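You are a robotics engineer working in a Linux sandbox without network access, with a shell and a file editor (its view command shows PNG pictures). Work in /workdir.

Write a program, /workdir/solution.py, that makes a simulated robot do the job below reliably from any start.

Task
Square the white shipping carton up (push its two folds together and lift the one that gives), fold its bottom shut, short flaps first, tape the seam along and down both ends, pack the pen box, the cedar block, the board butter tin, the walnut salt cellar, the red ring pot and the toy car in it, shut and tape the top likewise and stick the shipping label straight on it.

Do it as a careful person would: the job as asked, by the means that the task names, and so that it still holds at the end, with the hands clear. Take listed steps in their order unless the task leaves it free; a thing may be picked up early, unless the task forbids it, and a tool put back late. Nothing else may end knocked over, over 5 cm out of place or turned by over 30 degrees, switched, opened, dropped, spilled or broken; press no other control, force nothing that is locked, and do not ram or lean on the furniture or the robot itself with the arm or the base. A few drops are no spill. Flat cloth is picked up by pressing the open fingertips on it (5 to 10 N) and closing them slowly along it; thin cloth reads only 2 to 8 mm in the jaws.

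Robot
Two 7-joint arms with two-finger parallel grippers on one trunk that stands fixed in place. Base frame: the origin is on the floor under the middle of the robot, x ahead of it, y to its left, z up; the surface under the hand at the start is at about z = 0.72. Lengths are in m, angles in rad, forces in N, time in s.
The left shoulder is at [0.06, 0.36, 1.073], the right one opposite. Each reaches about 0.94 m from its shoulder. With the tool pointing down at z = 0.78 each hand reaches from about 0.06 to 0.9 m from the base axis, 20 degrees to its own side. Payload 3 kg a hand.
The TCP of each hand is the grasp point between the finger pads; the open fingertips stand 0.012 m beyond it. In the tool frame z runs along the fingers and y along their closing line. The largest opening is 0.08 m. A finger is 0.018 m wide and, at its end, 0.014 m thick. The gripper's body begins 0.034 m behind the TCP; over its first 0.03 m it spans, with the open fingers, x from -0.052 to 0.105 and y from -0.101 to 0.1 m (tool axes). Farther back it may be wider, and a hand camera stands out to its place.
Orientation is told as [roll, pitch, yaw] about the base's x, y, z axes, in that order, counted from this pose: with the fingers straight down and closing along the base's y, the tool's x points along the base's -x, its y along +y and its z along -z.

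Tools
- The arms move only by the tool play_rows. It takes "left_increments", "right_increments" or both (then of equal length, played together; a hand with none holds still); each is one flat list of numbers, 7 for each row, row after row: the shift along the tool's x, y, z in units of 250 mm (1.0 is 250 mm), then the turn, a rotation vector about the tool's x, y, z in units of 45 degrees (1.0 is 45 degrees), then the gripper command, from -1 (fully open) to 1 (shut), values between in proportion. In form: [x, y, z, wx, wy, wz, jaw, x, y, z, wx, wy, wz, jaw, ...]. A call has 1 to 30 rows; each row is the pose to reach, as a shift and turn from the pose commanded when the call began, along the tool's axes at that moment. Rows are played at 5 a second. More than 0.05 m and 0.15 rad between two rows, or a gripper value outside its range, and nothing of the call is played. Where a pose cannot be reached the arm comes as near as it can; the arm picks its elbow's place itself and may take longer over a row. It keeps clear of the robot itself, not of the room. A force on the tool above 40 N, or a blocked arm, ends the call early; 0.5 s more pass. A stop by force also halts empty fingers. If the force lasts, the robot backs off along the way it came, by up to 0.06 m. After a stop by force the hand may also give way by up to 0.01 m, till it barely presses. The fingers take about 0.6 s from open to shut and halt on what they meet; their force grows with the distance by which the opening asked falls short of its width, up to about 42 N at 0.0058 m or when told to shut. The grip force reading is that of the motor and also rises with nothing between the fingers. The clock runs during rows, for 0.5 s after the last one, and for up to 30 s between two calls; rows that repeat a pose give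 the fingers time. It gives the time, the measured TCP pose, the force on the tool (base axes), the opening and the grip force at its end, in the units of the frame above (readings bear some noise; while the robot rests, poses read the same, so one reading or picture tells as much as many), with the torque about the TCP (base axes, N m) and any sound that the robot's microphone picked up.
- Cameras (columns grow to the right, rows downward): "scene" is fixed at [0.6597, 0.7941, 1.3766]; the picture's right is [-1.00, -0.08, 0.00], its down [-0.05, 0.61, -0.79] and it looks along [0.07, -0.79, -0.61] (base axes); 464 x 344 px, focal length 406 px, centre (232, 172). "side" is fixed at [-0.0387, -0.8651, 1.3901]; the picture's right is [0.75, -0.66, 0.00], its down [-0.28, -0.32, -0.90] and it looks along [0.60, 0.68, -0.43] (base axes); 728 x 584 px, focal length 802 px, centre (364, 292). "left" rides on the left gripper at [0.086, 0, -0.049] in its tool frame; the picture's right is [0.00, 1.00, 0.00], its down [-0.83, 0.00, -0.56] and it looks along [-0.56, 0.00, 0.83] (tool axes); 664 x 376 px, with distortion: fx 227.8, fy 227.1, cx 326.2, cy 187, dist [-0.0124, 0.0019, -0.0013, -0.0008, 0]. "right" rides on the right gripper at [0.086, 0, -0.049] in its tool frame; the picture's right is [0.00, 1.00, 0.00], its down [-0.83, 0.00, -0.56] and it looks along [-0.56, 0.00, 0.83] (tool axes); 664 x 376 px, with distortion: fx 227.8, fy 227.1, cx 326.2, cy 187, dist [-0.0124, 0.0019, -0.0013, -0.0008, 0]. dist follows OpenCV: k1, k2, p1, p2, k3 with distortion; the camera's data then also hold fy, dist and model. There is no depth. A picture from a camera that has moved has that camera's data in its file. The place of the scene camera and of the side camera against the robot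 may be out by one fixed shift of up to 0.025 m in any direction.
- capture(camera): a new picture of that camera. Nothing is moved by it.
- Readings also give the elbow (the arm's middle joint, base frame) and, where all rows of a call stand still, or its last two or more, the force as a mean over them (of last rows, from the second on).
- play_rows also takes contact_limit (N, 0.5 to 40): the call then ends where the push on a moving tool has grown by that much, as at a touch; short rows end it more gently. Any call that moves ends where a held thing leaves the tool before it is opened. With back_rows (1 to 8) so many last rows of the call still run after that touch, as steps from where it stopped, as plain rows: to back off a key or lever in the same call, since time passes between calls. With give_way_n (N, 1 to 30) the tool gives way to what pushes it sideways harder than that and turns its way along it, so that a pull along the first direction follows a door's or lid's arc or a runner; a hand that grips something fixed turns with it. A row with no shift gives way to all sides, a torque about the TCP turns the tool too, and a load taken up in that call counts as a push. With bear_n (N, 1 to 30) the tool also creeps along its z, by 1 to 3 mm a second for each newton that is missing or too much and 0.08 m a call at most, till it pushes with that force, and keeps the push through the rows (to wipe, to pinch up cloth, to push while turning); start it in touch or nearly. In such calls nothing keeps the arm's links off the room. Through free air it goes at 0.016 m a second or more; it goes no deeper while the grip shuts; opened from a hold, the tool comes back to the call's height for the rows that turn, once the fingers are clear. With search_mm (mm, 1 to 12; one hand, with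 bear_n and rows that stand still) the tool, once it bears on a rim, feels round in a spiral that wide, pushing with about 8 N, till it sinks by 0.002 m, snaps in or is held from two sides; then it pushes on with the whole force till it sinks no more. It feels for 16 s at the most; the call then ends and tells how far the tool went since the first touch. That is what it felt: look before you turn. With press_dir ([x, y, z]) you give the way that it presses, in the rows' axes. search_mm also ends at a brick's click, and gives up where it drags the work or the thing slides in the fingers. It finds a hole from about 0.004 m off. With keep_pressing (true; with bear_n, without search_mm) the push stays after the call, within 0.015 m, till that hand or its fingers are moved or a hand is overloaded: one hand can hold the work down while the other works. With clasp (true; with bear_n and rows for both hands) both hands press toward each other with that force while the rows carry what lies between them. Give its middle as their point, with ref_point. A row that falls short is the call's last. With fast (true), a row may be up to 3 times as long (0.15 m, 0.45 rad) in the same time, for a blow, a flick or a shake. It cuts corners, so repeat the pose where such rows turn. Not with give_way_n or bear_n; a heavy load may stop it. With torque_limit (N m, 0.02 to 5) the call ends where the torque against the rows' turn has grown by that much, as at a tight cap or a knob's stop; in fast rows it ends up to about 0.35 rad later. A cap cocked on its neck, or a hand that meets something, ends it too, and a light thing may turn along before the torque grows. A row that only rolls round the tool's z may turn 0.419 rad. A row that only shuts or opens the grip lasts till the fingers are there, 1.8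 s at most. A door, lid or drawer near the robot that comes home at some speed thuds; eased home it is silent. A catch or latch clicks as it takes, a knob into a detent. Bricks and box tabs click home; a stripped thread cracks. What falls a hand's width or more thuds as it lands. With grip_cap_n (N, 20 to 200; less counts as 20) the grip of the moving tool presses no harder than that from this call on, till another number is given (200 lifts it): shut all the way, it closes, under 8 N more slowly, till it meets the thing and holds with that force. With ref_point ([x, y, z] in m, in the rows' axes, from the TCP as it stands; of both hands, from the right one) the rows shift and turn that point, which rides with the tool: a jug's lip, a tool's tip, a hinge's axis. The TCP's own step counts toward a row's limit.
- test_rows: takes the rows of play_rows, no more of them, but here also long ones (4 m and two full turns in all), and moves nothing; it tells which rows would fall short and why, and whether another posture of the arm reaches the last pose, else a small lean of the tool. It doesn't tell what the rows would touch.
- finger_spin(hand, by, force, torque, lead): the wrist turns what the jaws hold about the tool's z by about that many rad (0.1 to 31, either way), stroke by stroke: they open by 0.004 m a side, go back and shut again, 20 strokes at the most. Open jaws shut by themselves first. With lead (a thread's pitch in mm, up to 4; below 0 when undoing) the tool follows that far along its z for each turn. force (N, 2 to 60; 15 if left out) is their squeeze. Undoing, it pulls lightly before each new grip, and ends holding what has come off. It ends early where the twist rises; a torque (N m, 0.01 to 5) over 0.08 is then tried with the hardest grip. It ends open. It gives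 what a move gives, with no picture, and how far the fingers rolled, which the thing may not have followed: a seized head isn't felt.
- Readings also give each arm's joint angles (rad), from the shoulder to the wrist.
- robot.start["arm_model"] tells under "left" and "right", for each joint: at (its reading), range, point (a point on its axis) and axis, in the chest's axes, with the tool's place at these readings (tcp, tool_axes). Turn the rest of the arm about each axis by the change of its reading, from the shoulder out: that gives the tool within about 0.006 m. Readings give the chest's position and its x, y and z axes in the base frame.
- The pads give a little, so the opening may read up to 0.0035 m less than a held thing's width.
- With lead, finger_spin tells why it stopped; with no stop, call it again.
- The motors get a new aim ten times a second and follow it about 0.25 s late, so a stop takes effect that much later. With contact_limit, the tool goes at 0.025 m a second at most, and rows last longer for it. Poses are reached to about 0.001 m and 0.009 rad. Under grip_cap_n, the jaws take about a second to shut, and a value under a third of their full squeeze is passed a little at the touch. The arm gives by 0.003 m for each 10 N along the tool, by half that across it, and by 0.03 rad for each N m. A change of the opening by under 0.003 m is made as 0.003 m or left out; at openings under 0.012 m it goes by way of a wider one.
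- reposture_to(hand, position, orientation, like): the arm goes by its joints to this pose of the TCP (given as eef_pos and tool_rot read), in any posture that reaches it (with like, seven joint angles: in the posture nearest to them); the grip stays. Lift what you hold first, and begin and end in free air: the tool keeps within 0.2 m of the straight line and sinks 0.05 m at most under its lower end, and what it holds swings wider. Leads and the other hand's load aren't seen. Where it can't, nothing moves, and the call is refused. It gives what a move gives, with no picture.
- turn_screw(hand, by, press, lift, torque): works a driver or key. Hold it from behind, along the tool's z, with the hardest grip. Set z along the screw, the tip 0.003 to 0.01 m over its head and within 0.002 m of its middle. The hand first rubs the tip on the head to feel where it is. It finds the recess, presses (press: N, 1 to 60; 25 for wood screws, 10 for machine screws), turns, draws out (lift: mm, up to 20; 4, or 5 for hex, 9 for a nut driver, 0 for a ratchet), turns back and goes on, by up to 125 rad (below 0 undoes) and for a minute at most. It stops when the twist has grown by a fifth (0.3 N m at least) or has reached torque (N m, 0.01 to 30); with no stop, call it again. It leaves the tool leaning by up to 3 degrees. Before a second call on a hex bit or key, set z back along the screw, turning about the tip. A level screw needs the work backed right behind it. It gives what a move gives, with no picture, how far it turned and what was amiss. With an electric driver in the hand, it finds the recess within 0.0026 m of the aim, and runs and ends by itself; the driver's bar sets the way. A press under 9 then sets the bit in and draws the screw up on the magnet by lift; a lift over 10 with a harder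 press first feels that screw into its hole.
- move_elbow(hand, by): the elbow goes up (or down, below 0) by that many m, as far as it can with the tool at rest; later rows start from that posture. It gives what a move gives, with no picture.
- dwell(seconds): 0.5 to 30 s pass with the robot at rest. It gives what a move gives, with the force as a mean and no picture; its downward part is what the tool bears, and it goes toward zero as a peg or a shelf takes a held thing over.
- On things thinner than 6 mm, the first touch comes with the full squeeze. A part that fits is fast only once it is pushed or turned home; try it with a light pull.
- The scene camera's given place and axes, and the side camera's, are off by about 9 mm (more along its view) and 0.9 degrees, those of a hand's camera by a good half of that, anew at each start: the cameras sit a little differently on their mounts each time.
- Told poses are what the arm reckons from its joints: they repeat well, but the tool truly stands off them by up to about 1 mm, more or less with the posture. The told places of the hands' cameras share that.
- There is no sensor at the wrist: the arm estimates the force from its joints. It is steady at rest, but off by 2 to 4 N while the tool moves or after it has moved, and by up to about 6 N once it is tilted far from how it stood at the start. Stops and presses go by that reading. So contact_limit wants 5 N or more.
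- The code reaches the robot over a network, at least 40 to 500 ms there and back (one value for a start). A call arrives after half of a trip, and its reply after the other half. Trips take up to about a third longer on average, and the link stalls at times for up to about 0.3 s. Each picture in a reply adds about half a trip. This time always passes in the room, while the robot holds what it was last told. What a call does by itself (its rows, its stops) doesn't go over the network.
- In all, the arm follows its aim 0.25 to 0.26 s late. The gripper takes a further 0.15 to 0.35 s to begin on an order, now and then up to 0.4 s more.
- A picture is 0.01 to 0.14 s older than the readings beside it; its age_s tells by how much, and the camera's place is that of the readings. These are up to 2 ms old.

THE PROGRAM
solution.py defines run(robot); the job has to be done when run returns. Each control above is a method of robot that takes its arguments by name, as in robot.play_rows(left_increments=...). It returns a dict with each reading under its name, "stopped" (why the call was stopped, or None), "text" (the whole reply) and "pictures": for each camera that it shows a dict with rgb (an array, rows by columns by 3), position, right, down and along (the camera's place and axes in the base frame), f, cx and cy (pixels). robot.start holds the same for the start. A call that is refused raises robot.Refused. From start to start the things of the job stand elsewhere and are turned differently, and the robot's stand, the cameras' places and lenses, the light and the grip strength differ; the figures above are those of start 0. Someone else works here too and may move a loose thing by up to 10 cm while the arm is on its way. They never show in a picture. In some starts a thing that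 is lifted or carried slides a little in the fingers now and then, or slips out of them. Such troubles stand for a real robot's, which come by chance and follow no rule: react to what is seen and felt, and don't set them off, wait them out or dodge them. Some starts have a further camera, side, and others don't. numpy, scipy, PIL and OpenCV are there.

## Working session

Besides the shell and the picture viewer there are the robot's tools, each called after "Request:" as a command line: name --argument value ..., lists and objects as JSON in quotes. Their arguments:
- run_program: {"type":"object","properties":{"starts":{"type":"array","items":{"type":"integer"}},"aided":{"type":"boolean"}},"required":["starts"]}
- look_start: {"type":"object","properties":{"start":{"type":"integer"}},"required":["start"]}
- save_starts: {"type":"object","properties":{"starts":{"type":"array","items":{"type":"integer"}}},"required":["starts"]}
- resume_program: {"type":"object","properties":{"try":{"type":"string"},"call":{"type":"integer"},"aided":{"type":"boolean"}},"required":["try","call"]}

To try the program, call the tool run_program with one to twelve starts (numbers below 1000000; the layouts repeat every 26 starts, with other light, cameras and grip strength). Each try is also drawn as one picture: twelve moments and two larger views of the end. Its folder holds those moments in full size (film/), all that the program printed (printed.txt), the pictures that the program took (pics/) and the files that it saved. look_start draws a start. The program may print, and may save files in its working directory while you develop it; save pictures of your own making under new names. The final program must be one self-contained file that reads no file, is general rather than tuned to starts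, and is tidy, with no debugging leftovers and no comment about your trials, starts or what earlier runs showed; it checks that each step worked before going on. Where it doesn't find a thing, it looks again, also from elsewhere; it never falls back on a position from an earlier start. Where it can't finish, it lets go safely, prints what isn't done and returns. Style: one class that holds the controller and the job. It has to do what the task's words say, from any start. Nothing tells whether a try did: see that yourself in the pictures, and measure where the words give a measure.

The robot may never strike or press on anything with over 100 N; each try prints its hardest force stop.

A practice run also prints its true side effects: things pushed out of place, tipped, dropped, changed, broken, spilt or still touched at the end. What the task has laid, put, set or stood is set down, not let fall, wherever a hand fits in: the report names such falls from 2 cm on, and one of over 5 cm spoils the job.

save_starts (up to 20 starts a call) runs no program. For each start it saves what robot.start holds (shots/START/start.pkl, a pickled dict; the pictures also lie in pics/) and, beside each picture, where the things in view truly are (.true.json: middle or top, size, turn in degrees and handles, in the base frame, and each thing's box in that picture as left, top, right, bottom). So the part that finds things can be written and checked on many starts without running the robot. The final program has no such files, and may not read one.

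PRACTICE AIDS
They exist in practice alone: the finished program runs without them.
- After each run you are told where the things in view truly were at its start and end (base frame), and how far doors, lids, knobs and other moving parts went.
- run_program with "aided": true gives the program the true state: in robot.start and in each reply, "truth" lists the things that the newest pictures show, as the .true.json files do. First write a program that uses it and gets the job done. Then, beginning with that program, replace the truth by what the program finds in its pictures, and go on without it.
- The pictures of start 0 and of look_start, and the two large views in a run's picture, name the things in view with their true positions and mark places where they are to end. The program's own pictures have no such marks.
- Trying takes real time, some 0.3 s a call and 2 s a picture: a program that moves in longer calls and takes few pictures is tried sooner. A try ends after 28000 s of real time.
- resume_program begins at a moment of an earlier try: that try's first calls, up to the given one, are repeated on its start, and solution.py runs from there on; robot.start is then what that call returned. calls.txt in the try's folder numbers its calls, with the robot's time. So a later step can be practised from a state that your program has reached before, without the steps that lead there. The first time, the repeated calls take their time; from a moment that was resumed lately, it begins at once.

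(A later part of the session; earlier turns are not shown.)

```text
truly, parts that move: white shipping carton back bottom flap turns from 90 (shut) to 0 (open) degrees: 0 at the start, -0.3 to 90.3 on the way, 90 at the end; white shipping carton right bottom flap turns from 90 (shut) to 0 (open) degrees: -0 at the start, -0 to 123.6 on the way, 89.7 at the end; white shipping carton back wall turns from 90 (shut) to 0 (open) degrees: 178 at the start, 45.1 to 178 on the way, 90.2 at the end; white shipping carton front bottom flap turns from 90 (shut) to 0 (open) degrees: 0 at the start, -2.1 to 90.3 on the way, 90 at the end; white shipping carton left bottom flap turns from 90 (shut) to 0 (open) degrees: 0 at the start, -0.2 to 123.3 on the way, 89.7 at the end; white shipping carton back top flap turns from 90 (shut) to 0 (open) degrees: 0 at the start, -0.4 to 90.3 on the way, 90.2 at the end; white shipping carton left wall turns from 90 (shut) to 0 (open) degrees: 2 at the start, 2 to 92.2 on the way, 89.8 at the end; white shipping carton left top flap turns from 90 (shut) to 0 (open) degrees: 0 at the start, -1.5 to 122.4 on the way, 89.9 at the end
While trying to pack the cedar block: stopped in row 1 (left hand): the held thing left the tool; the commanded pose is now the measured one
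The job is done.

start 1017: the program ran to its end; ended at 1483 s after 757 calls; force stops 0; side effects: none; picture: runs/083_start1017/film.png
truly, at the start (base frame, m): white shipping carton middle [0.686, -0.066, 0.722], turned -79.0 degrees; pen box middle [0.908, 0.206, 0.747], turned -97.0 degrees; white shipping carton inside top [0.642, -0.074, 0.808], turned -79.0 degrees; cedar block middle [0.736, 0.185, 0.746], turned -101.0 degrees; board butter tin middle [0.833, 0.265, 0.748], turned -98.0 degrees; walnut salt cellar middle [0.82, 0.172, 0.753], turned -98.0 degrees; red ring pot middle [0.749, 0.278, 0.752], turned -98.0 degrees; toy car middle [0.668, 0.239, 0.752], turned -94.0 degrees; shipping label middle [0.952, -0.303, 0.795], turned -85.0 degrees; white shipping carton back bottom flap middle [0.625, -0.25, 0.732], turned to 0.0 degrees (shut 90.0, open 0.0); white shipping carton right bottom flap middle [0.635, -0.284, 0.725], turned to -0.0 degrees (shut 90.0, open 0.0); white shipping carton back wall middle [0.717, -0.233, 0.732], turned to 178.0 degrees (shut 90.0, open 0.0); white shipping carton right wall middle [0.724, -0.267, 0.725], turned to 2.0 degrees (shut 90.0, open 0.0); white shipping carton front bottom flap middle [0.594, -0.083, 0.722], turned to 0.0 degrees (shut 90.0, open 0.0); white shipping carton back top flap middle [0.81, -0.215, 0.732], turned to 0.0 degrees (shut 90.0, open 0.0); white shipping carton right top flap middle [0.812, -0.251, 0.725], turned to -0.0 degrees (shut 90.0, open 0.0)
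truly, at the end (base frame, m): white shipping carton middle [0.654, -0.164, 0.772], turned 171.0 degrees; pen box middle [0.593, -0.072, 0.739], turned -78.0 degrees; white shipping carton inside top [0.668, -0.078, 0.728], turned 171.0 degrees; cedar block middle [0.766, -0.055, 0.738], turned -93.0 degrees; board butter tin middle [0.719, -0.052, 0.74], turned -53.0 degrees; walnut salt cellar middle [0.747, -0.118, 0.746], turned -145.0 degrees; red ring pot middle [0.672, -0.109, 0.741], turned -107.0 degrees; toy car middle [0.642, -0.046, 0.743], turned -98.0 degrees; shipping label middle [0.952, -0.303, 0.795], turned -85.0 degrees; white shipping carton front top flap middle [0.661, -0.121, 0.823], turned to 90.2 degrees (shut 90.0, open 0.0); white shipping carton right top flap middle [0.59, -0.066, 0.819], turned to 90.0 degrees (shut 90.0, open 0.0); red tape gun middle [0.757, -0.557, 0.766], turned -6.0 degrees; white shipping carton back top flap middle [0.674, -0.035, 0.823], turned to 90.2 degrees (shut 90.0, open 0.0); white shipping carton back wall middle [0.681, 0.008, 0.772], turned to 90.2 degrees (shut 90.0, open 0.0); order board middle [0.787, 0.223, 0.727], turned -98.0 degrees; white shipping carton right wall middle [0.547, -0.059, 0.772], turned to 89.8 degrees (shut 90.0, open 0.0)
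truly, parts that move: white shipping carton back bottom flap turns from 90 (shut) to 0 (open) degrees: 0 at the start, -0.4 to 90.3 on the way, 90 at the end; white shipping carton right bottom flap turns from 90 (shut) to 0 (open) degrees: -0 at the start, -0 to 124.1 on the way, 89.7 at the end; white shipping carton back wall turns from 90 (shut) to 0 (open) degrees: 178 at the start, 45.1 to 178 on the way, 90.2 at the end; white shipping carton right wall turns from 90 (shut) to 0 (open) degrees: 2 at the start, 2 to 134.9 on the way, 89.8 at the end; white shipping carton front bottom flap turns from 90 (shut) to 0 (open) degrees: 0 at the start, -2.2 to 90.3 on the way, 90 at the end; white shipping carton back top flap turns from 90 (shut) to 0 (open) degrees: 0 at the start, -0.2 to 90.3 on the way, 90.2 at the end; white shipping carton right top flap turns from 90 (shut) to 0 (open) degrees: -0 at the start, -0 to 122.6 on the way, 90 at the end; white shipping carton left wall turns from 90 (shut) to 0 (open) degrees: 2 at the start, 2 to 89.9 on the way, 89.8 at the end
While trying to pack the pen box: stopped in row 5 (left hand): the held thing left the tool; the commanded pose is now the measured one
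While trying to tape the top: stopped in row 8 (right hand): the held thing left the tool; the commanded pose is now the measured one
While trying to put the tape gun back after the top: stopped in row 4 (right hand): the force on the tool changed by as much as was asked; the commanded pose now lies on the row's line, as far along as the tool got
While trying to put the tape gun back after the top: stopped in row 4 (right hand): the force on the tool changed by as much as was asked; the commanded pose now lies on the row's line, as far along as the tool got
While trying to put the tape gun back after the top: stopped in row 4 (right hand): the force on the tool changed by as much as was asked; the commanded pose now lies on the row's line, as far along as the tool got
While trying to put the tape gun back after the top: stopped in row 4 (right hand): the force on the tool changed by as much as was asked; the commanded pose now lies on the row's line, as far along as the tool got
While trying to put the tape gun back after the top: stopped in row 4 (right hand): the force on the tool changed by as much as was asked; the commanded pose now lies on the row's line, as far along as the tool got
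Not done: put the tape gun back after the top; set the box right for the label; stick the label on; wipe the label down.

start 1018: the program ran to its end; ended at 1140 s after 574 calls; force stops 0; side effects: none; picture: runs/083_start1018/film.png
truly, at the start (base frame, m): white shipping carton middle [0.721, -0.053, 0.722], turned -92.0 degrees; pen box middle [0.887, 0.225, 0.747], turned -89.0 degrees; white shipping carton inside top [0.677, -0.051, 0.808], turned -92.0 degrees; cedar block middle [0.72, 0.181, 0.746], turned -93.0 degrees; board butter tin middle [0.805, 0.273, 0.748], turned -90.0 degrees; walnut salt cellar middle [0.805, 0.179, 0.753], turned -90.0 degrees; red ring pot middle [0.72, 0.275, 0.752], turned -90.0 degrees; toy car middle [0.645, 0.225, 0.752], turned -86.0 degrees; shipping label middle [0.951, -0.301, 0.795], turned -86.0 degrees; white shipping carton back bottom flap middle [0.621, -0.218, 0.732], turned to 0.0 degrees (shut 90.0, open 0.0); white shipping carton right bottom flap middle [0.623, -0.254, 0.725], turned to -0.0 degrees (shut 90.0, open 0.0); white shipping carton back wall middle [0.714, -0.222, 0.732], turned to 178.0 degrees (shut 90.0, open 0.0); white shipping carton front bottom flap middle [0.628, -0.049, 0.722], turned to 0.0 degrees (shut 90.0, open 0.0); white shipping carton left bottom flap middle [0.633, -0.014, 0.729], turned to 0.0 degrees (shut 90.0, open 0.0); white shipping carton back top flap middle [0.808, -0.226, 0.732], turned to 0.0 degrees (shut 90.0, open 0.0); white shipping carton left wall middle [0.723, -0.018, 0.729], turned to 2.0 degrees (shut 90.0, open 0.0)
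truly, at the end (base frame, m): white shipping carton middle [0.678, -0.087, 0.772], turned -176.0 degrees; pen box middle [0.587, -0.015, 0.739], turned -73.0 degrees; white shipping carton inside top [0.671, -0.001, 0.728], turned -176.0 degrees; cedar block middle [0.763, 0.042, 0.738], turned -79.0 degrees; board butter tin middle [0.717, 0.029, 0.74], turned -91.0 degrees; walnut salt cellar middle [0.758, -0.023, 0.746], turned -77.0 degrees; red ring pot middle [0.683, -0.03, 0.741], turned -86.0 degrees; toy car middle [0.641, 0.024, 0.743], turned -85.0 degrees; shipping label middle [0.661, 0.041, 0.825], turned -85.0 degrees; white shipping carton back top flap middle [0.667, 0.043, 0.823], turned to 90.2 degrees (shut 90.0, open 0.0); white shipping carton back wall middle [0.664, 0.086, 0.772], turned to 90.2 degrees (shut 90.0, open 0.0); white shipping carton right top flap middle [0.592, -0.007, 0.819], turned to 89.9 degrees (shut 90.0, open 0.0); white shipping carton right wall middle [0.549, -0.01, 0.772], turned to 89.8 degrees (shut 90.0, open 0.0); order board middle [0.765, 0.225, 0.727], turned -90.0 degrees; white shipping carton front top flap middle [0.674, -0.044, 0.823], turned to 90.2 degrees (shut 90.0, open 0.0); white shipping carton left top flap middle [0.749, 0.005, 0.819], turned to 89.9 degrees (shut 90.0, open 0.0)
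truly, parts that move: white shipping carton back bottom flap turns from 90 (shut) to 0 (open) degrees: 0 at the start, -0.3 to 90.3 on the way, 90 at the end; white shipping carton right bottom flap turns from 90 (shut) to 0 (open) degrees: -0 at the start, -0 to 124.2 on the way, 89.7 at the end; white shipping carton back wall turns from 90 (shut) to 0 (open) degrees: 178 at the start, 45.2 to 178 on the way, 90.2 at the end; white shipping carton front bottom flap turns from 90 (shut) to 0 (open) degrees: 0 at the start, -1.9 to 90.3 on the way, 90 at the end; white shipping carton left bottom flap turns from 90 (shut) to 0 (open) degrees: 0 at the start, -0.2 to 122.9 on the way, 89.7 at the end; white shipping carton back top flap turns from 90 (shut) to 0 (open) degrees: 0 at the start, -0.2 to 90.3 on the way, 90.2 at the end; white shipping carton left wall turns from 90 (shut) to 0 (open) degrees: 2 at the start, 2 to 91.3 on the way, 89.8 at the end; white shipping carton right wall turns from 90 (shut) to 0 (open) degrees: 2 at the start, 2 to 134.8 on the way, 89.8 at the end
The job is done.

start 1019: the program ran to its end; ended at 1188 s after 618 calls; force stops 0; side effects: none; picture: runs/083_start1019/film.png
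truly, at the start (base frame, m): white shipping carton middle [0.683, -0.055, 0.722], turned -77.0 degrees; pen box middle [0.929, 0.218, 0.747], turned -93.0 degrees; white shipping carton inside top [0.639, -0.066, 0.808], turned -77.0 degrees; cedar block middle [0.759, 0.184, 0.746], turned -97.0 degrees; board butter tin middle [0.85, 0.271, 0.748], turned -94.0 degrees; walnut salt cellar middle [0.844, 0.177, 0.753], turned -94.0 degrees; red ring pot middle [0.765, 0.278, 0.752], turned -94.0 degrees; toy car middle [0.687, 0.233, 0.752], turned -90.0 degrees; shipping label middle [0.933, -0.254, 0.795], turned -111.0 degrees; white shipping carton back bottom flap middle [0.63, -0.242, 0.732], turned to 0.0 degrees (shut 90.0, open 0.0); white shipping carton back wall middle [0.721, -0.221, 0.732], turned to 178.0 degrees (shut 90.0, open 0.0); white shipping carton right bottom flap middle [0.641, -0.275, 0.725], turned to -0.0 degrees (shut 90.0, open 0.0); white shipping carton front bottom flap middle [0.591, -0.077, 0.722], turned to 0.0 degrees (shut 90.0, open 0.0); white shipping carton right wall middle [0.729, -0.255, 0.725], turned to 2.0 degrees (shut 90.0, open 0.0); white shipping carton left bottom flap middle [0.587, -0.042, 0.729], turned to 0.0 degrees (shut 90.0, open 0.0); white shipping carton left wall middle [0.675, -0.021, 0.729], turned to 2.0 degrees (shut 90.0, open 0.0)
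truly, at the end (base frame, m): white shipping carton middle [0.677, -0.087, 0.772], turned -176.0 degrees; pen box middle [0.596, -0.014, 0.739], turned -65.0 degrees; white shipping carton inside top [0.67, -0.001, 0.728], turned -176.0 degrees; cedar block middle [0.766, 0.038, 0.738], turned -85.0 degrees; board butter tin middle [0.709, 0.025, 0.74], turned -101.0 degrees; walnut salt cellar middle [0.76, -0.027, 0.746], turned -94.0 degrees; red ring pot middle [0.683, -0.03, 0.741], turned -90.0 degrees; toy car middle [0.645, 0.021, 0.743], turned -82.0 degrees; shipping label middle [0.66, 0.043, 0.825], turned -85.0 degrees; white shipping carton back top flap middle [0.667, 0.043, 0.823], turned to 90.1 degrees (shut 90.0, open 0.0); white shipping carton back wall middle [0.663, 0.086, 0.772], turned to 90.2 degrees (shut 90.0, open 0.0); white shipping carton right top flap middle [0.592, -0.007, 0.819], turned to 89.9 degrees (shut 90.0, open 0.0); white shipping carton right wall middle [0.549, -0.01, 0.772], turned to 89.8 degrees (shut 90.0, open 0.0); red tape gun middle [0.783, -0.46, 0.749], turned 6.0 degrees; white shipping carton front top flap middle [0.674, -0.044, 0.823], turned to 90.2 degrees (shut 90.0, open 0.0); white shipping carton left top flap middle [0.749, 0.006, 0.819], turned to 89.9 degrees (shut 90.0, open 0.0)
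truly, parts that move: white shipping carton back bottom flap turns from 90 (shut) to 0 (open) degrees: 0 at the start, -0.3 to 90.3 on the way, 90 at the end; white shipping carton back wall turns from 90 (shut) to 0 (open) degrees: 178 at the start, 45 to 178 on the way, 90.2 at the end; white shipping carton right bottom flap turns from 90 (shut) to 0 (open) degrees: -0 at the start, -0 to 123.5 on the way, 89.7 at the end; white shipping carton front bottom flap turns from 90 (shut) to 0 (open) degrees: 0 at the start, -1.6 to 90.3 on the way, 90 at the end; white shipping carton right wall turns from 90 (shut) to 0 (open) degrees: 2 at the start, 2 to 135 on the way, 89.8 at the end; white shipping carton left bottom flap turns from 90 (shut) to 0 (open) degrees: 0 at the start, -0.2 to 123.4 on the way, 89.7 at the end; white shipping carton left wall turns from 90 (shut) to 0 (open) degrees: 2 at the start, 2 to 90.4 on the way, 89.8 at the end; white shipping carton left top flap turns from 90 (shut) to 0 (open) degrees: 0 at the start, -1.2 to 122.2 on the way, 89.9 at the end
The job is done.

start 1020: the program ran to its end; ended at 1223 s after 575 calls; force stops 0; side effects: none; picture: runs/083_start1020/film.png
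truly, at the start (base frame, m): white shipping carton middle [0.724, -0.068, 0.722], turned -90.0 degrees; pen box middle [0.86, 0.211, 0.747], turned -94.0 degrees; white shipping carton inside top [0.679, -0.068, 0.808], turned -90.0 degrees; cedar block middle [0.69, 0.183, 0.746], turned -98.0 degrees; board butter tin middle [0.783, 0.266, 0.748], turned -95.0 degrees; walnut salt cellar middle [0.774, 0.173, 0.753], turned -95.0 degrees; red ring pot middle [0.699, 0.276, 0.752], turned -95.0 degrees; toy car middle [0.619, 0.234, 0.752], turned -91.0 degrees; shipping label middle [0.927, -0.315, 0.795], turned -89.0 degrees; white shipping carton back bottom flap middle [0.629, -0.238, 0.732], turned to 0.0 degrees (shut 90.0, open 0.0); white shipping carton right bottom flap middle [0.633, -0.273, 0.725], turned to -0.0 degrees (shut 90.0, open 0.0); white shipping carton front bottom flap middle [0.63, -0.068, 0.722], turned to 0.0 degrees (shut 90.0, open 0.0); white shipping carton left bottom flap middle [0.634, -0.033, 0.729], turned to 0.0 degrees (shut 90.0, open 0.0); white shipping carton back wall middle [0.723, -0.238, 0.732], turned to 178.0 degrees (shut 90.0, open 0.0); white shipping carton left wall middle [0.724, -0.033, 0.729], turned to 2.0 degrees (shut 90.0, open 0.0); order board middle [0.739, 0.222, 0.727], turned -95.0 degrees
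truly, at the end (base frame, m): white shipping carton middle [0.675, -0.087, 0.772], turned -175.0 degrees; pen box middle [0.588, -0.014, 0.739], turned -70.0 degrees; white shipping carton inside top [0.668, 0.0, 0.728], turned -175.0 degrees; cedar block middle [0.764, 0.042, 0.738], turned -85.0 degrees; board butter tin middle [0.715, 0.03, 0.74], turned -101.0 degrees; walnut salt cellar middle [0.758, -0.025, 0.746], turned -94.0 degrees; red ring pot middle [0.681, -0.029, 0.741], turned -77.0 degrees; toy car middle [0.64, 0.026, 0.743], turned -85.0 degrees; shipping label middle [0.659, 0.041, 0.825], turned -84.0 degrees; white shipping carton back top flap middle [0.664, 0.043, 0.823], turned to 90.2 degrees (shut 90.0, open 0.0); white shipping carton back wall middle [0.661, 0.086, 0.772], turned to 90.2 degrees (shut 90.0, open 0.0); white shipping carton right top flap middle [0.59, -0.007, 0.819], turned to 89.9 degrees (shut 90.0, open 0.0); order board middle [0.739, 0.222, 0.727], turned -95.0 degrees; white shipping carton right wall middle [0.547, -0.01, 0.772], turned to 89.8 degrees (shut 90.0, open 0.0); white shipping carton front top flap middle [0.672, -0.044, 0.823], turned to 90.2 degrees (shut 90.0, open 0.0); white shipping carton left top flap middle [0.746, 0.006, 0.819], turned to 89.9 degrees (shut 90.0, open 0.0)
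truly, parts that move: white shipping carton back bottom flap turns from 90 (shut) to 0 (open) degrees: 0 at the start, -0.6 to 90.3 on the way, 90 at the end; white shipping carton right bottom flap turns from 90 (shut) to 0 (open) degrees: -0 at the start, -0 to 124.4 on the way, 89.8 at the end; white shipping carton front bottom flap turns from 90 (shut) to 0 (open) degrees: 0 at the start, -0.7 to 90.3 on the way, 90 at the end; white shipping carton left bottom flap turns from 90 (shut) to 0 (open) degrees: 0 at the start, -0.3 to 123.6 on the way, 89.7 at the end; white shipping carton back wall turns from 90 (shut) to 0 (open) degrees: 178 at the start, 45 to 178 on the way, 90.2 at the end; white shipping carton left wall turns from 90 (shut) to 0 (open) degrees: 2 at the start, 2 to 90 on the way, 89.8 at the end; white shipping carton back top flap turns from 90 (shut) to 0 (open) degrees: 0 at the start, -0.2 to 90.3 on the way, 90.2 at the end; white shipping carton left top flap turns from 90 (shut) to 0 (open) degrees: 0 at the start, -1.6 to 123.6 on the way, 89.9 at the end
The job is done.

start 1021: the program ran to its end; ended at 1284 s after 574 calls; force stops 0; side effects: none; picture: runs/083_start1021/film.png
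truly, at the start (base frame, m): white shipping carton middle [0.69, -0.063, 0.722], turned -90.0 degrees; pen box middle [0.887, 0.225, 0.747], turned -89.0 degrees; white shipping carton inside top [0.645, -0.063, 0.808], turned -90.0 degrees; cedar block middle [0.72, 0.181, 0.746], turned -93.0 degrees; board butter tin middle [0.805, 0.273, 0.748], turned -90.0 degrees; walnut salt cellar middle [0.805, 0.179, 0.753], turned -90.0 degrees; red ring pot middle [0.72, 0.275, 0.752], turned -90.0 degrees; toy car middle [0.645, 0.225, 0.752], turned -86.0 degrees; shipping label middle [0.949, -0.261, 0.795], turned -87.0 degrees; white shipping carton back wall middle [0.689, -0.233, 0.732], turned to 178.0 degrees (shut 90.0, open 0.0); white shipping carton back bottom flap middle [0.595, -0.232, 0.732], turned to 0.0 degrees (shut 90.0, open 0.0); white shipping carton right bottom flap middle [0.599, -0.267, 0.725], turned to -0.0 degrees (shut 90.0, open 0.0); white shipping carton back top flap middle [0.783, -0.233, 0.732], turned to 0.0 degrees (shut 90.0, open 0.0); red tape gun middle [0.737, -0.457, 0.749], turned -2.0 degrees; order board middle [0.765, 0.225, 0.727], turned -90.0 degrees; white shipping carton front bottom flap middle [0.596, -0.062, 0.722], turned to 0.0 degrees (shut 90.0, open 0.0)
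truly, at the end (base frame, m): white shipping carton middle [0.679, -0.086, 0.772], turned -175.0 degrees; pen box middle [0.586, -0.014, 0.739], turned -74.0 degrees; white shipping carton inside top [0.671, 0.001, 0.728], turned -175.0 degrees; cedar block middle [0.765, 0.043, 0.738], turned -82.0 degrees; board butter tin middle [0.718, 0.031, 0.74], turned -86.0 degrees; walnut salt cellar middle [0.759, -0.022, 0.746], turned -84.0 degrees; red ring pot middle [0.683, -0.029, 0.741], turned -85.0 degrees; toy car middle [0.64, 0.025, 0.743], turned -85.0 degrees; shipping label middle [0.66, 0.043, 0.825], turned -85.0 degrees; white shipping carton back top flap middle [0.667, 0.044, 0.823], turned to 90.1 degrees (shut 90.0, open 0.0); white shipping carton back wall middle [0.663, 0.087, 0.772], turned to 90.2 degrees (shut 90.0, open 0.0); white shipping carton right top flap middle [0.593, -0.006, 0.819], turned to 89.9 degrees (shut 90.0, open 0.0); red tape gun middle [0.749, -0.453, 0.749], turned -2.0 degrees; white shipping carton right wall middle [0.55, -0.009, 0.772], turned to 89.8 degrees (shut 90.0, open 0.0); order board middle [0.765, 0.225, 0.727], turned -90.0 degrees; white shipping carton front top flap middle [0.675, -0.043, 0.823], turned to 90.1 degrees (shut 90.0, open 0.0)
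truly, parts that move: white shipping carton back wall turns from 90 (shut) to 0 (open) degrees: 178 at the start, 45.2 to 178 on the way, 90.2 at the end; white shipping carton back bottom flap turns from 90 (shut) to 0 (open) degrees: 0 at the start, -0.2 to 90.3 on the way, 90 at the end; white shipping carton right bottom flap turns from 90 (shut) to 0 (open) degrees: -0 at the start, -0 to 123.7 on the way, 89.7 at the end; white shipping carton back top flap turns from 90 (shut) to 0 (open) degrees: 0 at the start, -0.1 to 90.3 on the way, 90.1 at the end; white shipping carton front bottom flap turns from 90 (shut) to 0 (open) degrees: 0 at the start, -2.7 to 90.3 on the way, 90 at the end; white shipping carton left wall turns from 90 (shut) to 0 (open) degrees: 2 at the start, 2 to 91 on the way, 89.8 at the end; white shipping carton left bottom flap turns from 90 (shut) to 0 (open) degrees: 0 at the start, -0.2 to 122.6 on the way, 89.7 at the end; white shipping carton left top flap turns from 90 (shut) to 0 (open) degrees: 0 at the start, -0.8 to 121.8 on the way, 89.9 at the end
The job is done.

start 1022: the program ran to its end; ended at 1346 s after 619 calls; force stops 0; side effects: none; picture: runs/083_start1022/film.png
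truly, at the start (base frame, m): white shipping carton middle [0.733, -0.043, 0.722], turned -88.0 degrees; pen box middle [0.923, 0.211, 0.747], turned -97.0 degrees; white shipping carton inside top [0.688, -0.045, 0.808], turned -88.0 degrees; cedar block middle [0.752, 0.192, 0.746], turned -101.0 degrees; board butter tin middle [0.849, 0.27, 0.748], turned -98.0 degrees; walnut salt cellar middle [0.836, 0.177, 0.753], turned -98.0 degrees; red ring pot middle [0.766, 0.285, 0.752], turned -98.0 degrees; toy car middle [0.684, 0.246, 0.752], turned -94.0 degrees; shipping label middle [0.94, -0.287, 0.795], turned -87.0 degrees; white shipping carton back bottom flap middle [0.644, -0.216, 0.732], turned to 0.0 degrees (shut 90.0, open 0.0); white shipping carton front bottom flap middle [0.639, -0.046, 0.722], turned to 0.0 degrees (shut 90.0, open 0.0); white shipping carton right bottom flap middle [0.649, -0.251, 0.725], turned to -0.0 degrees (shut 90.0, open 0.0); white shipping carton left bottom flap middle [0.642, -0.011, 0.729], turned to 0.0 degrees (shut 90.0, open 0.0); white shipping carton back wall middle [0.738, -0.213, 0.732], turned to 178.0 degrees (shut 90.0, open 0.0); white shipping carton left wall middle [0.731, -0.008, 0.729], turned to 2.0 degrees (shut 90.0, open 0.0); white shipping carton back top flap middle [0.832, -0.21, 0.732], turned to 0.0 degrees (shut 90.0, open 0.0)
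truly, at the end (base frame, m): white shipping carton middle [0.677, -0.086, 0.772], turned -175.0 degrees; pen box middle [0.583, -0.014, 0.739], turned -73.0 degrees; white shipping carton inside top [0.668, 0.0, 0.728], turned -175.0 degrees; cedar block middle [0.763, 0.042, 0.738], turned -84.0 degrees; board butter tin middle [0.717, 0.031, 0.74], turned -99.0 degrees; walnut salt cellar middle [0.757, -0.021, 0.746], turned -93.0 degrees; red ring pot middle [0.681, -0.029, 0.741], turned -93.0 degrees; toy car middle [0.639, 0.023, 0.743], turned -85.0 degrees; shipping label middle [0.657, 0.041, 0.825], turned -84.0 degrees; white shipping carton back top flap middle [0.664, 0.043, 0.823], turned to 90.2 degrees (shut 90.0, open 0.0); white shipping carton back wall middle [0.66, 0.086, 0.772], turned to 90.2 degrees (shut 90.0, open 0.0); white shipping carton right top flap middle [0.59, -0.007, 0.819], turned to 89.9 degrees (shut 90.0, open 0.0); white shipping carton right wall middle [0.547, -0.011, 0.772], turned to 89.8 degrees (shut 90.0, open 0.0); white shipping carton left top flap middle [0.747, 0.008, 0.819], turned to 89.9 degrees (shut 90.0, open 0.0); white shipping carton front top flap middle [0.673, -0.043, 0.823], turned to 90.2 degrees (shut 90.0, open 0.0); white shipping carton back bottom flap middle [0.664, 0.043, 0.722], turned to 90.0 degrees (shut 90.0, open 0.0)
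truly, parts that move: white shipping carton back bottom flap turns from 90 (shut) to 0 (open) degrees: 0 at the start, -0.5 to 90.3 on the way, 90 at the end; white shipping carton front bottom flap turns from 90 (shut) to 0 (open) degrees: 0 at the start, -1.9 to 90.3 on the way, 90 at the end; white shipping carton right bottom flap turns from 90 (shut) to 0 (open) degrees: -0 at the start, -0 to 123.5 on the way, 89.7 at the end; white shipping carton left bottom flap turns from 90 (shut) to 0 (open) degrees: 0 at the start, -0.2 to 123.3 on the way, 89.7 at the end; white shipping carton back wall turns from 90 (shut) to 0 (open) degrees: 178 at the start, 45.2 to 178 on the way, 90.2 at the end; white shipping carton left wall turns from 90 (shut) to 0 (open) degrees: 2 at the start, 2 to 92.3 on the way, 89.8 at the end; white shipping carton back top flap turns from 90 (shut) to 0 (open) degrees: 0 at the start, 0 to 90.3 on the way, 90.2 at the end; white shipping carton left top flap turns from 90 (shut) to 0 (open) degrees: 0 at the start, -0.8 to 123.4 on the way, 89.9 at the end
The job is done.

start 1023: the program ran to its end; ended at 1186 s after 575 calls; force stops 0; side effects: none; picture: runs/083_start1023/film.png
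truly, at the start (base frame, m): white shipping carton middle [0.74, -0.035, 0.722], turned -90.0 degrees; pen box middle [0.887, 0.225, 0.747], turned -89.0 degrees; white shipping carton inside top [0.695, -0.035, 0.808], turned -90.0 degrees; cedar block middle [0.72, 0.181, 0.746], turned -93.0 degrees; board butter tin middle [0.805, 0.273, 0.748], turned -90.0 degrees; walnut salt cellar middle [0.805, 0.179, 0.753], turned -90.0 degrees; red ring pot middle [0.72, 0.275, 0.752], turned -90.0 degrees; toy car middle [0.645, 0.225, 0.752], turned -86.0 degrees; shipping label middle [0.924, -0.32, 0.795], turned -90.0 degrees; white shipping carton back bottom flap middle [0.646, -0.205, 0.732], turned to 0.0 degrees (shut 90.0, open 0.0); white shipping carton right bottom flap middle [0.65, -0.24, 0.725], turned to -0.0 degrees (shut 90.0, open 0.0); white shipping carton back wall middle [0.74, -0.205, 0.732], turned to 178.0 degrees (shut 90.0, open 0.0); white shipping carton front bottom flap middle [0.646, -0.035, 0.722], turned to 0.0 degrees (shut 90.0, open 0.0); white shipping carton left bottom flap middle [0.65, 0.0, 0.729], turned to 0.0 degrees (shut 90.0, open 0.0); order board middle [0.765, 0.225, 0.727], turned -90.0 degrees; white shipping carton left wall middle [0.74, 0.0, 0.729], turned to 2.0 degrees (shut 90.0, open 0.0)
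truly, at the end (base frame, m): white shipping carton middle [0.675, -0.086, 0.772], turned -174.0 degrees; pen box middle [0.585, -0.011, 0.739], turned -71.0 degrees; white shipping carton inside top [0.667, 0.0, 0.728], turned -174.0 degrees; cedar block middle [0.761, 0.05, 0.738], turned -84.0 degrees; board butter tin middle [0.714, 0.034, 0.74], turned -87.0 degrees; walnut salt cellar middle [0.756, -0.02, 0.746], turned -78.0 degrees; red ring pot middle [0.681, -0.029, 0.741], turned -85.0 degrees; toy car middle [0.637, 0.025, 0.743], turned -85.0 degrees; shipping label middle [0.659, 0.04, 0.825], turned -85.0 degrees; white shipping carton back top flap middle [0.662, 0.044, 0.823], turned to 90.2 degrees (shut 90.0, open 0.0); white shipping carton back wall middle [0.658, 0.087, 0.772], turned to 90.2 degrees (shut 90.0, open 0.0); white shipping carton right top flap middle [0.589, -0.007, 0.819], turned to 89.9 degrees (shut 90.0, open 0.0); white shipping carton right wall middle [0.546, -0.011, 0.772], turned to 89.8 degrees (shut 90.0, open 0.0); order board middle [0.765, 0.225, 0.727], turned -90.0 degrees; red tape gun middle [0.78, -0.449, 0.749], turned 0.0 degrees; white shipping carton left top flap middle [0.745, 0.008, 0.819], turned to 89.9 degrees (shut 90.0, open 0.0)
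truly, parts that move: white shipping carton back bottom flap turns from 90 (shut) to 0 (open) degrees: 0 at the start, -0.7 to 90.3 on the way, 90 at the end; white shipping carton right bottom flap turns from 90 (shut) to 0 (open) degrees: -0 at the start, -0 to 124.3 on the way, 89.7 at the end; white shipping carton back wall turns from 90 (shut) to 0 (open) degrees: 178 at the start, 45.2 to 178 on the way, 90.2 at the end; white shipping carton front bottom flap turns from 90 (shut) to 0 (open) degrees: 0 at the start, -0.6 to 90.3 on the way, 90 at the end; white shipping carton left bottom flap turns from 90 (shut) to 0 (open) degrees: 0 at the start, -0.2 to 122.9 on the way, 89.7 at the end; white shipping carton left wall turns from 90 (shut) to 0 (open) degrees: 2 at the start, 2 to 91.2 on the way, 89.8 at the end; white shipping carton back top flap turns from 90 (shut) to 0 (open) degrees: 0 at the start, 0 to 90.3 on the way, 90.2 at the end; white shipping carton left top flap turns from 90 (shut) to 0 (open) degrees: 0 at the start, -1.6 to 122.5 on the way, 89.9 at the end
The job is done.

start 1027: the program ran to its end; ended at 1234 s after 573 calls; force stops 0; side effects: none; picture: runs/083_start1027/film.png
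truly, at the start (base frame, m): white shipping carton middle [0.74, -0.035, 0.722], turned -90.0 degrees; pen box middle [0.887, 0.225, 0.747], turned -89.0 degrees; white shipping carton inside top [0.695, -0.035, 0.808], turned -90.0 degrees; cedar block middle [0.72, 0.181, 0.746], turned -93.0 degrees; board butter tin middle [0.805, 0.273, 0.748], turned -90.0 degrees; walnut salt cellar middle [0.805, 0.179, 0.753], turned -90.0 degrees; red ring pot middle [0.72, 0.275, 0.752], turned -90.0 degrees; toy car middle [0.645, 0.225, 0.752], turned -86.0 degrees; shipping label middle [0.924, -0.32, 0.795], turned -90.0 degrees; white shipping carton back bottom flap middle [0.646, -0.205, 0.732], turned to 0.0 degrees (shut 90.0, open 0.0); white shipping carton right bottom flap middle [0.65, -0.24, 0.725], turned to -0.0 degrees (shut 90.0, open 0.0); white shipping carton back wall middle [0.74, -0.205, 0.732], turned to 178.0 degrees (shut 90.0, open 0.0); white shipping carton right wall middle [0.74, -0.24, 0.725], turned to 2.0 degrees (shut 90.0, open 0.0); order board middle [0.765, 0.225, 0.727], turned -90.0 degrees; white shipping carton back top flap middle [0.834, -0.205, 0.732], turned to 0.0 degrees (shut 90.0, open 0.0); white shipping carton right top flap middle [0.83, -0.24, 0.725], turned to -0.0 degrees (shut 90.0, open 0.0)
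truly, at the end (base frame, m): white shipping carton middle [0.677, -0.086, 0.772], turned -174.0 degrees; pen box middle [0.583, -0.016, 0.739], turned -73.0 degrees; white shipping carton inside top [0.668, 0.0, 0.728], turned -174.0 degrees; cedar block middle [0.762, 0.047, 0.738], turned -84.0 degrees; board butter tin middle [0.715, 0.035, 0.74], turned -86.0 degrees; walnut salt cellar middle [0.756, -0.018, 0.746], turned -77.0 degrees; red ring pot middle [0.681, -0.028, 0.741], turned -84.0 degrees; toy car middle [0.637, 0.023, 0.743], turned -84.0 degrees; shipping label middle [0.658, 0.042, 0.825], turned -84.0 degrees; white shipping carton back top flap middle [0.663, 0.044, 0.823], turned to 90.2 degrees (shut 90.0, open 0.0); white shipping carton back wall middle [0.658, 0.087, 0.772], turned to 90.2 degrees (shut 90.0, open 0.0); white shipping carton right top flap middle [0.589, -0.008, 0.819], turned to 89.9 degrees (shut 90.0, open 0.0); white shipping carton right wall middle [0.546, -0.012, 0.772], turned to 89.8 degrees (shut 90.0, open 0.0); order board middle [0.765, 0.225, 0.727], turned -90.0 degrees; red tape gun middle [0.779, -0.446, 0.749], turned 0.0 degrees; white shipping carton left top flap middle [0.746, 0.009, 0.819], turned to 89.9 degrees (shut 90.0, open 0.0)
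truly, parts that move: white shipping carton back bottom flap turns from 90 (shut) to 0 (open) degrees: 0 at the start, -0.6 to 90.3 on the way, 90 at the end; white shipping carton right bottom flap turns from 90 (shut) to 0 (open) degrees: -0 at the start, -0 to 124 on the way, 89.7 at the end; white shipping carton back wall turns from 90 (shut) to 0 (open) degrees: 178 at the start, 45.2 to 178 on the way, 90.2 at the end; white shipping carton right wall turns from 90 (shut) to 0 (open) degrees: 2 at the start, 2 to 134.8 on the way, 89.8 at the end; white shipping carton back top flap turns from 90 (shut) to 0 (open) degrees: 0 at the start, 0 to 90.3 on the way, 90.2 at the end; white shipping carton right top flap turns from 90 (shut) to 0 (open) degrees: -0 at the start, -0 to 122.7 on the way, 89.9 at the end; white shipping carton left bottom flap turns from 90 (shut) to 0 (open) degrees: 0 at the start, -0.2 to 121.8 on the way, 89.7 at the end; white shipping carton front bottom flap turns from 90 (shut) to 0 (open) degrees: 0 at the start, -2 to 90.3 on the way, 90 at the end
The job is done.

start 1033: the program ran to its end; ended at 1238 s after 672 calls; force stops 0; side effects: none; picture: runs/083_start1033/film.png
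truly, at the start (base frame, m): white shipping carton middle [0.74, -0.035, 0.722], turned -90.0 degrees; pen box middle [0.887, 0.225, 0.747], turned -89.0 degrees; white shipping carton inside top [0.695, -0.035, 0.808], turned -90.0 degrees; cedar block middle [0.72, 0.181, 0.746], turned -93.0 degrees; board butter tin middle [0.805, 0.273, 0.748], turned -90.0 degrees; walnut salt cellar middle [0.805, 0.179, 0.753], turned -90.0 degrees; red ring pot middle [0.72, 0.275, 0.752], turned -90.0 degrees; toy car middle [0.645, 0.225, 0.752], turned -86.0 degrees; shipping label middle [0.924, -0.32, 0.795], turned -90.0 degrees; order board middle [0.765, 0.225, 0.727], turned -90.0 degrees; white shipping carton back bottom flap middle [0.646, -0.205, 0.732], turned to 0.0 degrees (shut 90.0, open 0.0); white shipping carton right bottom flap middle [0.65, -0.24, 0.725], turned to -0.0 degrees (shut 90.0, open 0.0); white shipping carton back wall middle [0.74, -0.205, 0.732], turned to 178.0 degrees (shut 90.0, open 0.0); white shipping carton right wall middle [0.74, -0.24, 0.725], turned to 2.0 degrees (shut 90.0, open 0.0); white shipping carton front bottom flap middle [0.646, -0.035, 0.722], turned to 0.0 degrees (shut 90.0, open 0.0); white shipping carton left bottom flap middle [0.65, 0.0, 0.729], turned to 0.0 degrees (shut 90.0, open 0.0)
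truly, at the end (base frame, m): white shipping carton middle [0.675, -0.086, 0.772], turned -175.0 degrees; pen box middle [0.582, -0.013, 0.739], turned -74.0 degrees; white shipping carton inside top [0.668, 0.0, 0.728], turned -175.0 degrees; cedar block middle [0.763, 0.045, 0.738], turned -85.0 degrees; board butter tin middle [0.716, 0.035, 0.74], turned -85.0 degrees; walnut salt cellar middle [0.757, -0.023, 0.746], turned -131.0 degrees; red ring pot middle [0.682, -0.029, 0.741], turned -85.0 degrees; toy car middle [0.638, 0.026, 0.743], turned -85.0 degrees; shipping label middle [0.66, 0.043, 0.825], turned -85.0 degrees; white shipping carton back top flap middle [0.664, 0.044, 0.823], turned to 90.2 degrees (shut 90.0, open 0.0); white shipping carton back wall middle [0.66, 0.087, 0.772], turned to 90.2 degrees (shut 90.0, open 0.0); white shipping carton right top flap middle [0.589, -0.006, 0.819], turned to 89.9 degrees (shut 90.0, open 0.0); white shipping carton right wall middle [0.546, -0.01, 0.772], turned to 89.8 degrees (shut 90.0, open 0.0); order board middle [0.765, 0.225, 0.727], turned -90.0 degrees; white shipping carton front top flap middle [0.671, -0.043, 0.823], turned to 90.1 degrees (shut 90.0, open 0.0); white shipping carton left top flap middle [0.746, 0.007, 0.819], turned to 89.9 degrees (shut 90.0, open 0.0)
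truly, parts that move: white shipping carton back bottom flap turns from 90 (shut) to 0 (open) degrees: 0 at the start, -0.6 to 90.3 on the way, 90 at the end; white shipping carton right bottom flap turns from 90 (shut) to 0 (open) degrees: -0 at the start, -0 to 124.1 on the way, 89.7 at the end; white shipping carton back wall turns from 90 (shut) to 0 (open) degrees: 178 at the start, 45.2 to 178 on the way, 90.2 at the end; white shipping carton right wall turns from 90 (shut) to 0 (open) degrees: 2 at the start, 2 to 134.8 on the way, 89.8 at the end; white shipping carton front bottom flap turns from 90 (shut) to 0 (open) degrees: 0 at the start, -1.4 to 90.3 on the way, 90 at the end; white shipping carton left bottom flap turns from 90 (shut) to 0 (open) degrees: 0 at the start, -0.2 to 122.5 on the way, 89.7 at the end; white shipping carton left wall turns from 90 (shut) to 0 (open) degrees: 2 at the start, 2 to 92.5 on the way, 89.8 at the end; white shipping carton left top flap turns from 90 (shut) to 0 (open) degrees: 0 at the start, -1.6 to 122.8 on the way, 89.9 at the end
While trying to pack the walnut salt cellar: stopped in row 2 (left hand): the held thing left the tool; the commanded pose is now the measured one
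While trying to tape the top: the tape is not heard to run off its roll
The job is done.
```

```bash
cd /workdir && ls runs | tail -14 && ls runs/083_start1017 runs/083_start1017/film && ls runs/083_start1017/pics | tail -60 | tr '\n' ' ' && tail -130 runs/083_start1017/calls.txt | cut -c1-110 | head -50
```

```text
081_start109
082_start112
083_start1014
083_start1015
083_start1016
083_start1017
083_start1018
083_start1019
083_start1020
083_start1021
083_start1022
083_start1023
083_start1027
083_start1033
runs/083_start1017:
calls.txt
film
film.png
pics
printed.txt
solution.py

runs/083_start1017/film:
00_0s.png
01_51s.png
02_90s.png
03_159s.png
04_234s.png
05_366s.png
06_507s.png
07_733s.png
08_857s.png
09_1063s.png
10_1244s.png
11_1483s.png
701_right.json 701_right.png 704_right.json 704_right.png 707_right.json 707_right.png 711_right.json 711_right.png 721_left.json 721_left.png 722_right.json 722_right.png 726_right.json 726_right.png 729_right.json 729_right.png 732_right.json 732_right.png 735_right.json 735_right.png 738_right.json 738_right.png 741_right.json 741_right.png 751_left.json 751_left.png 752_right.json 752_right.png 757_right.json 757_right.png 760_right.json 760_right.png 763_right.json 763_right.png 766_right.json 766_right.png 769_right.json 769_right.png 772_right.json 772_right.png 782_left.json 782_left.png 783_right.json 783_right.png 787_right.json 787_right.png 790_right.json 790_right.png 793_right.json 793_right.png 796_right.json 796_right.png 799_right.json 799_right.png 803_right.json 803_right.png 813_left.json 813_left.png 814_right.json 814_right.png 628 1278.5 s play_rows
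629 1281.6 s play_rows
630 1282.5 s play_rows
631 1282.8 s capture
632 1283.1 s capture
633 1286.8 s play_rows
634 1289.4 s play_rows
635 1290.3 s play_rows
636 1290.6 s capture
637 1293.2 s play_rows
638 1294.2 s play_rows
639 1294.4 s capture
640 1298.1 s play_rows
641 1299.1 s play_rows
642 1299.3 s capture
643 1303.6 s play_rows
644 1304.5 s play_rows
645 1304.8 s capture
646 1307.2 s play_rows
647 1308.1 s play_rows
648 1308.3 s capture
649 1310.4 s play_rows
650 1311.3 s play_rows
651 1311.5 s capture
652 1317.8 s play_rows
653 1320.5 s play_rows
654 1322.2 s play_rows
655 1323.3 s reposture_to
656 1325.1 s play_rows
657 1327.2 s reposture_to
658 1328.2 s play_rows
659 1330.5 s play_rows
660 1331.5 s play_rows
661 1331.7 s capture
662 1332.1 s capture
663 1335.0 s play_rows
664 1337.5 s play_rows
665 1338.4 s play_rows
666 1338.7 s capture
667 1341.3 s play_rows
668 1342.2 s play_rows
669 1342.5 s capture
670 1346.3 s play_rows
671 1347.2 s play_rows
672 1347.4 s capture
673 1351.6 s play_rows
674 1352.6 s play_rows
675 1352.8 s capture
676 1355.2 s play_rows
677 1356.1 s play_rows
```

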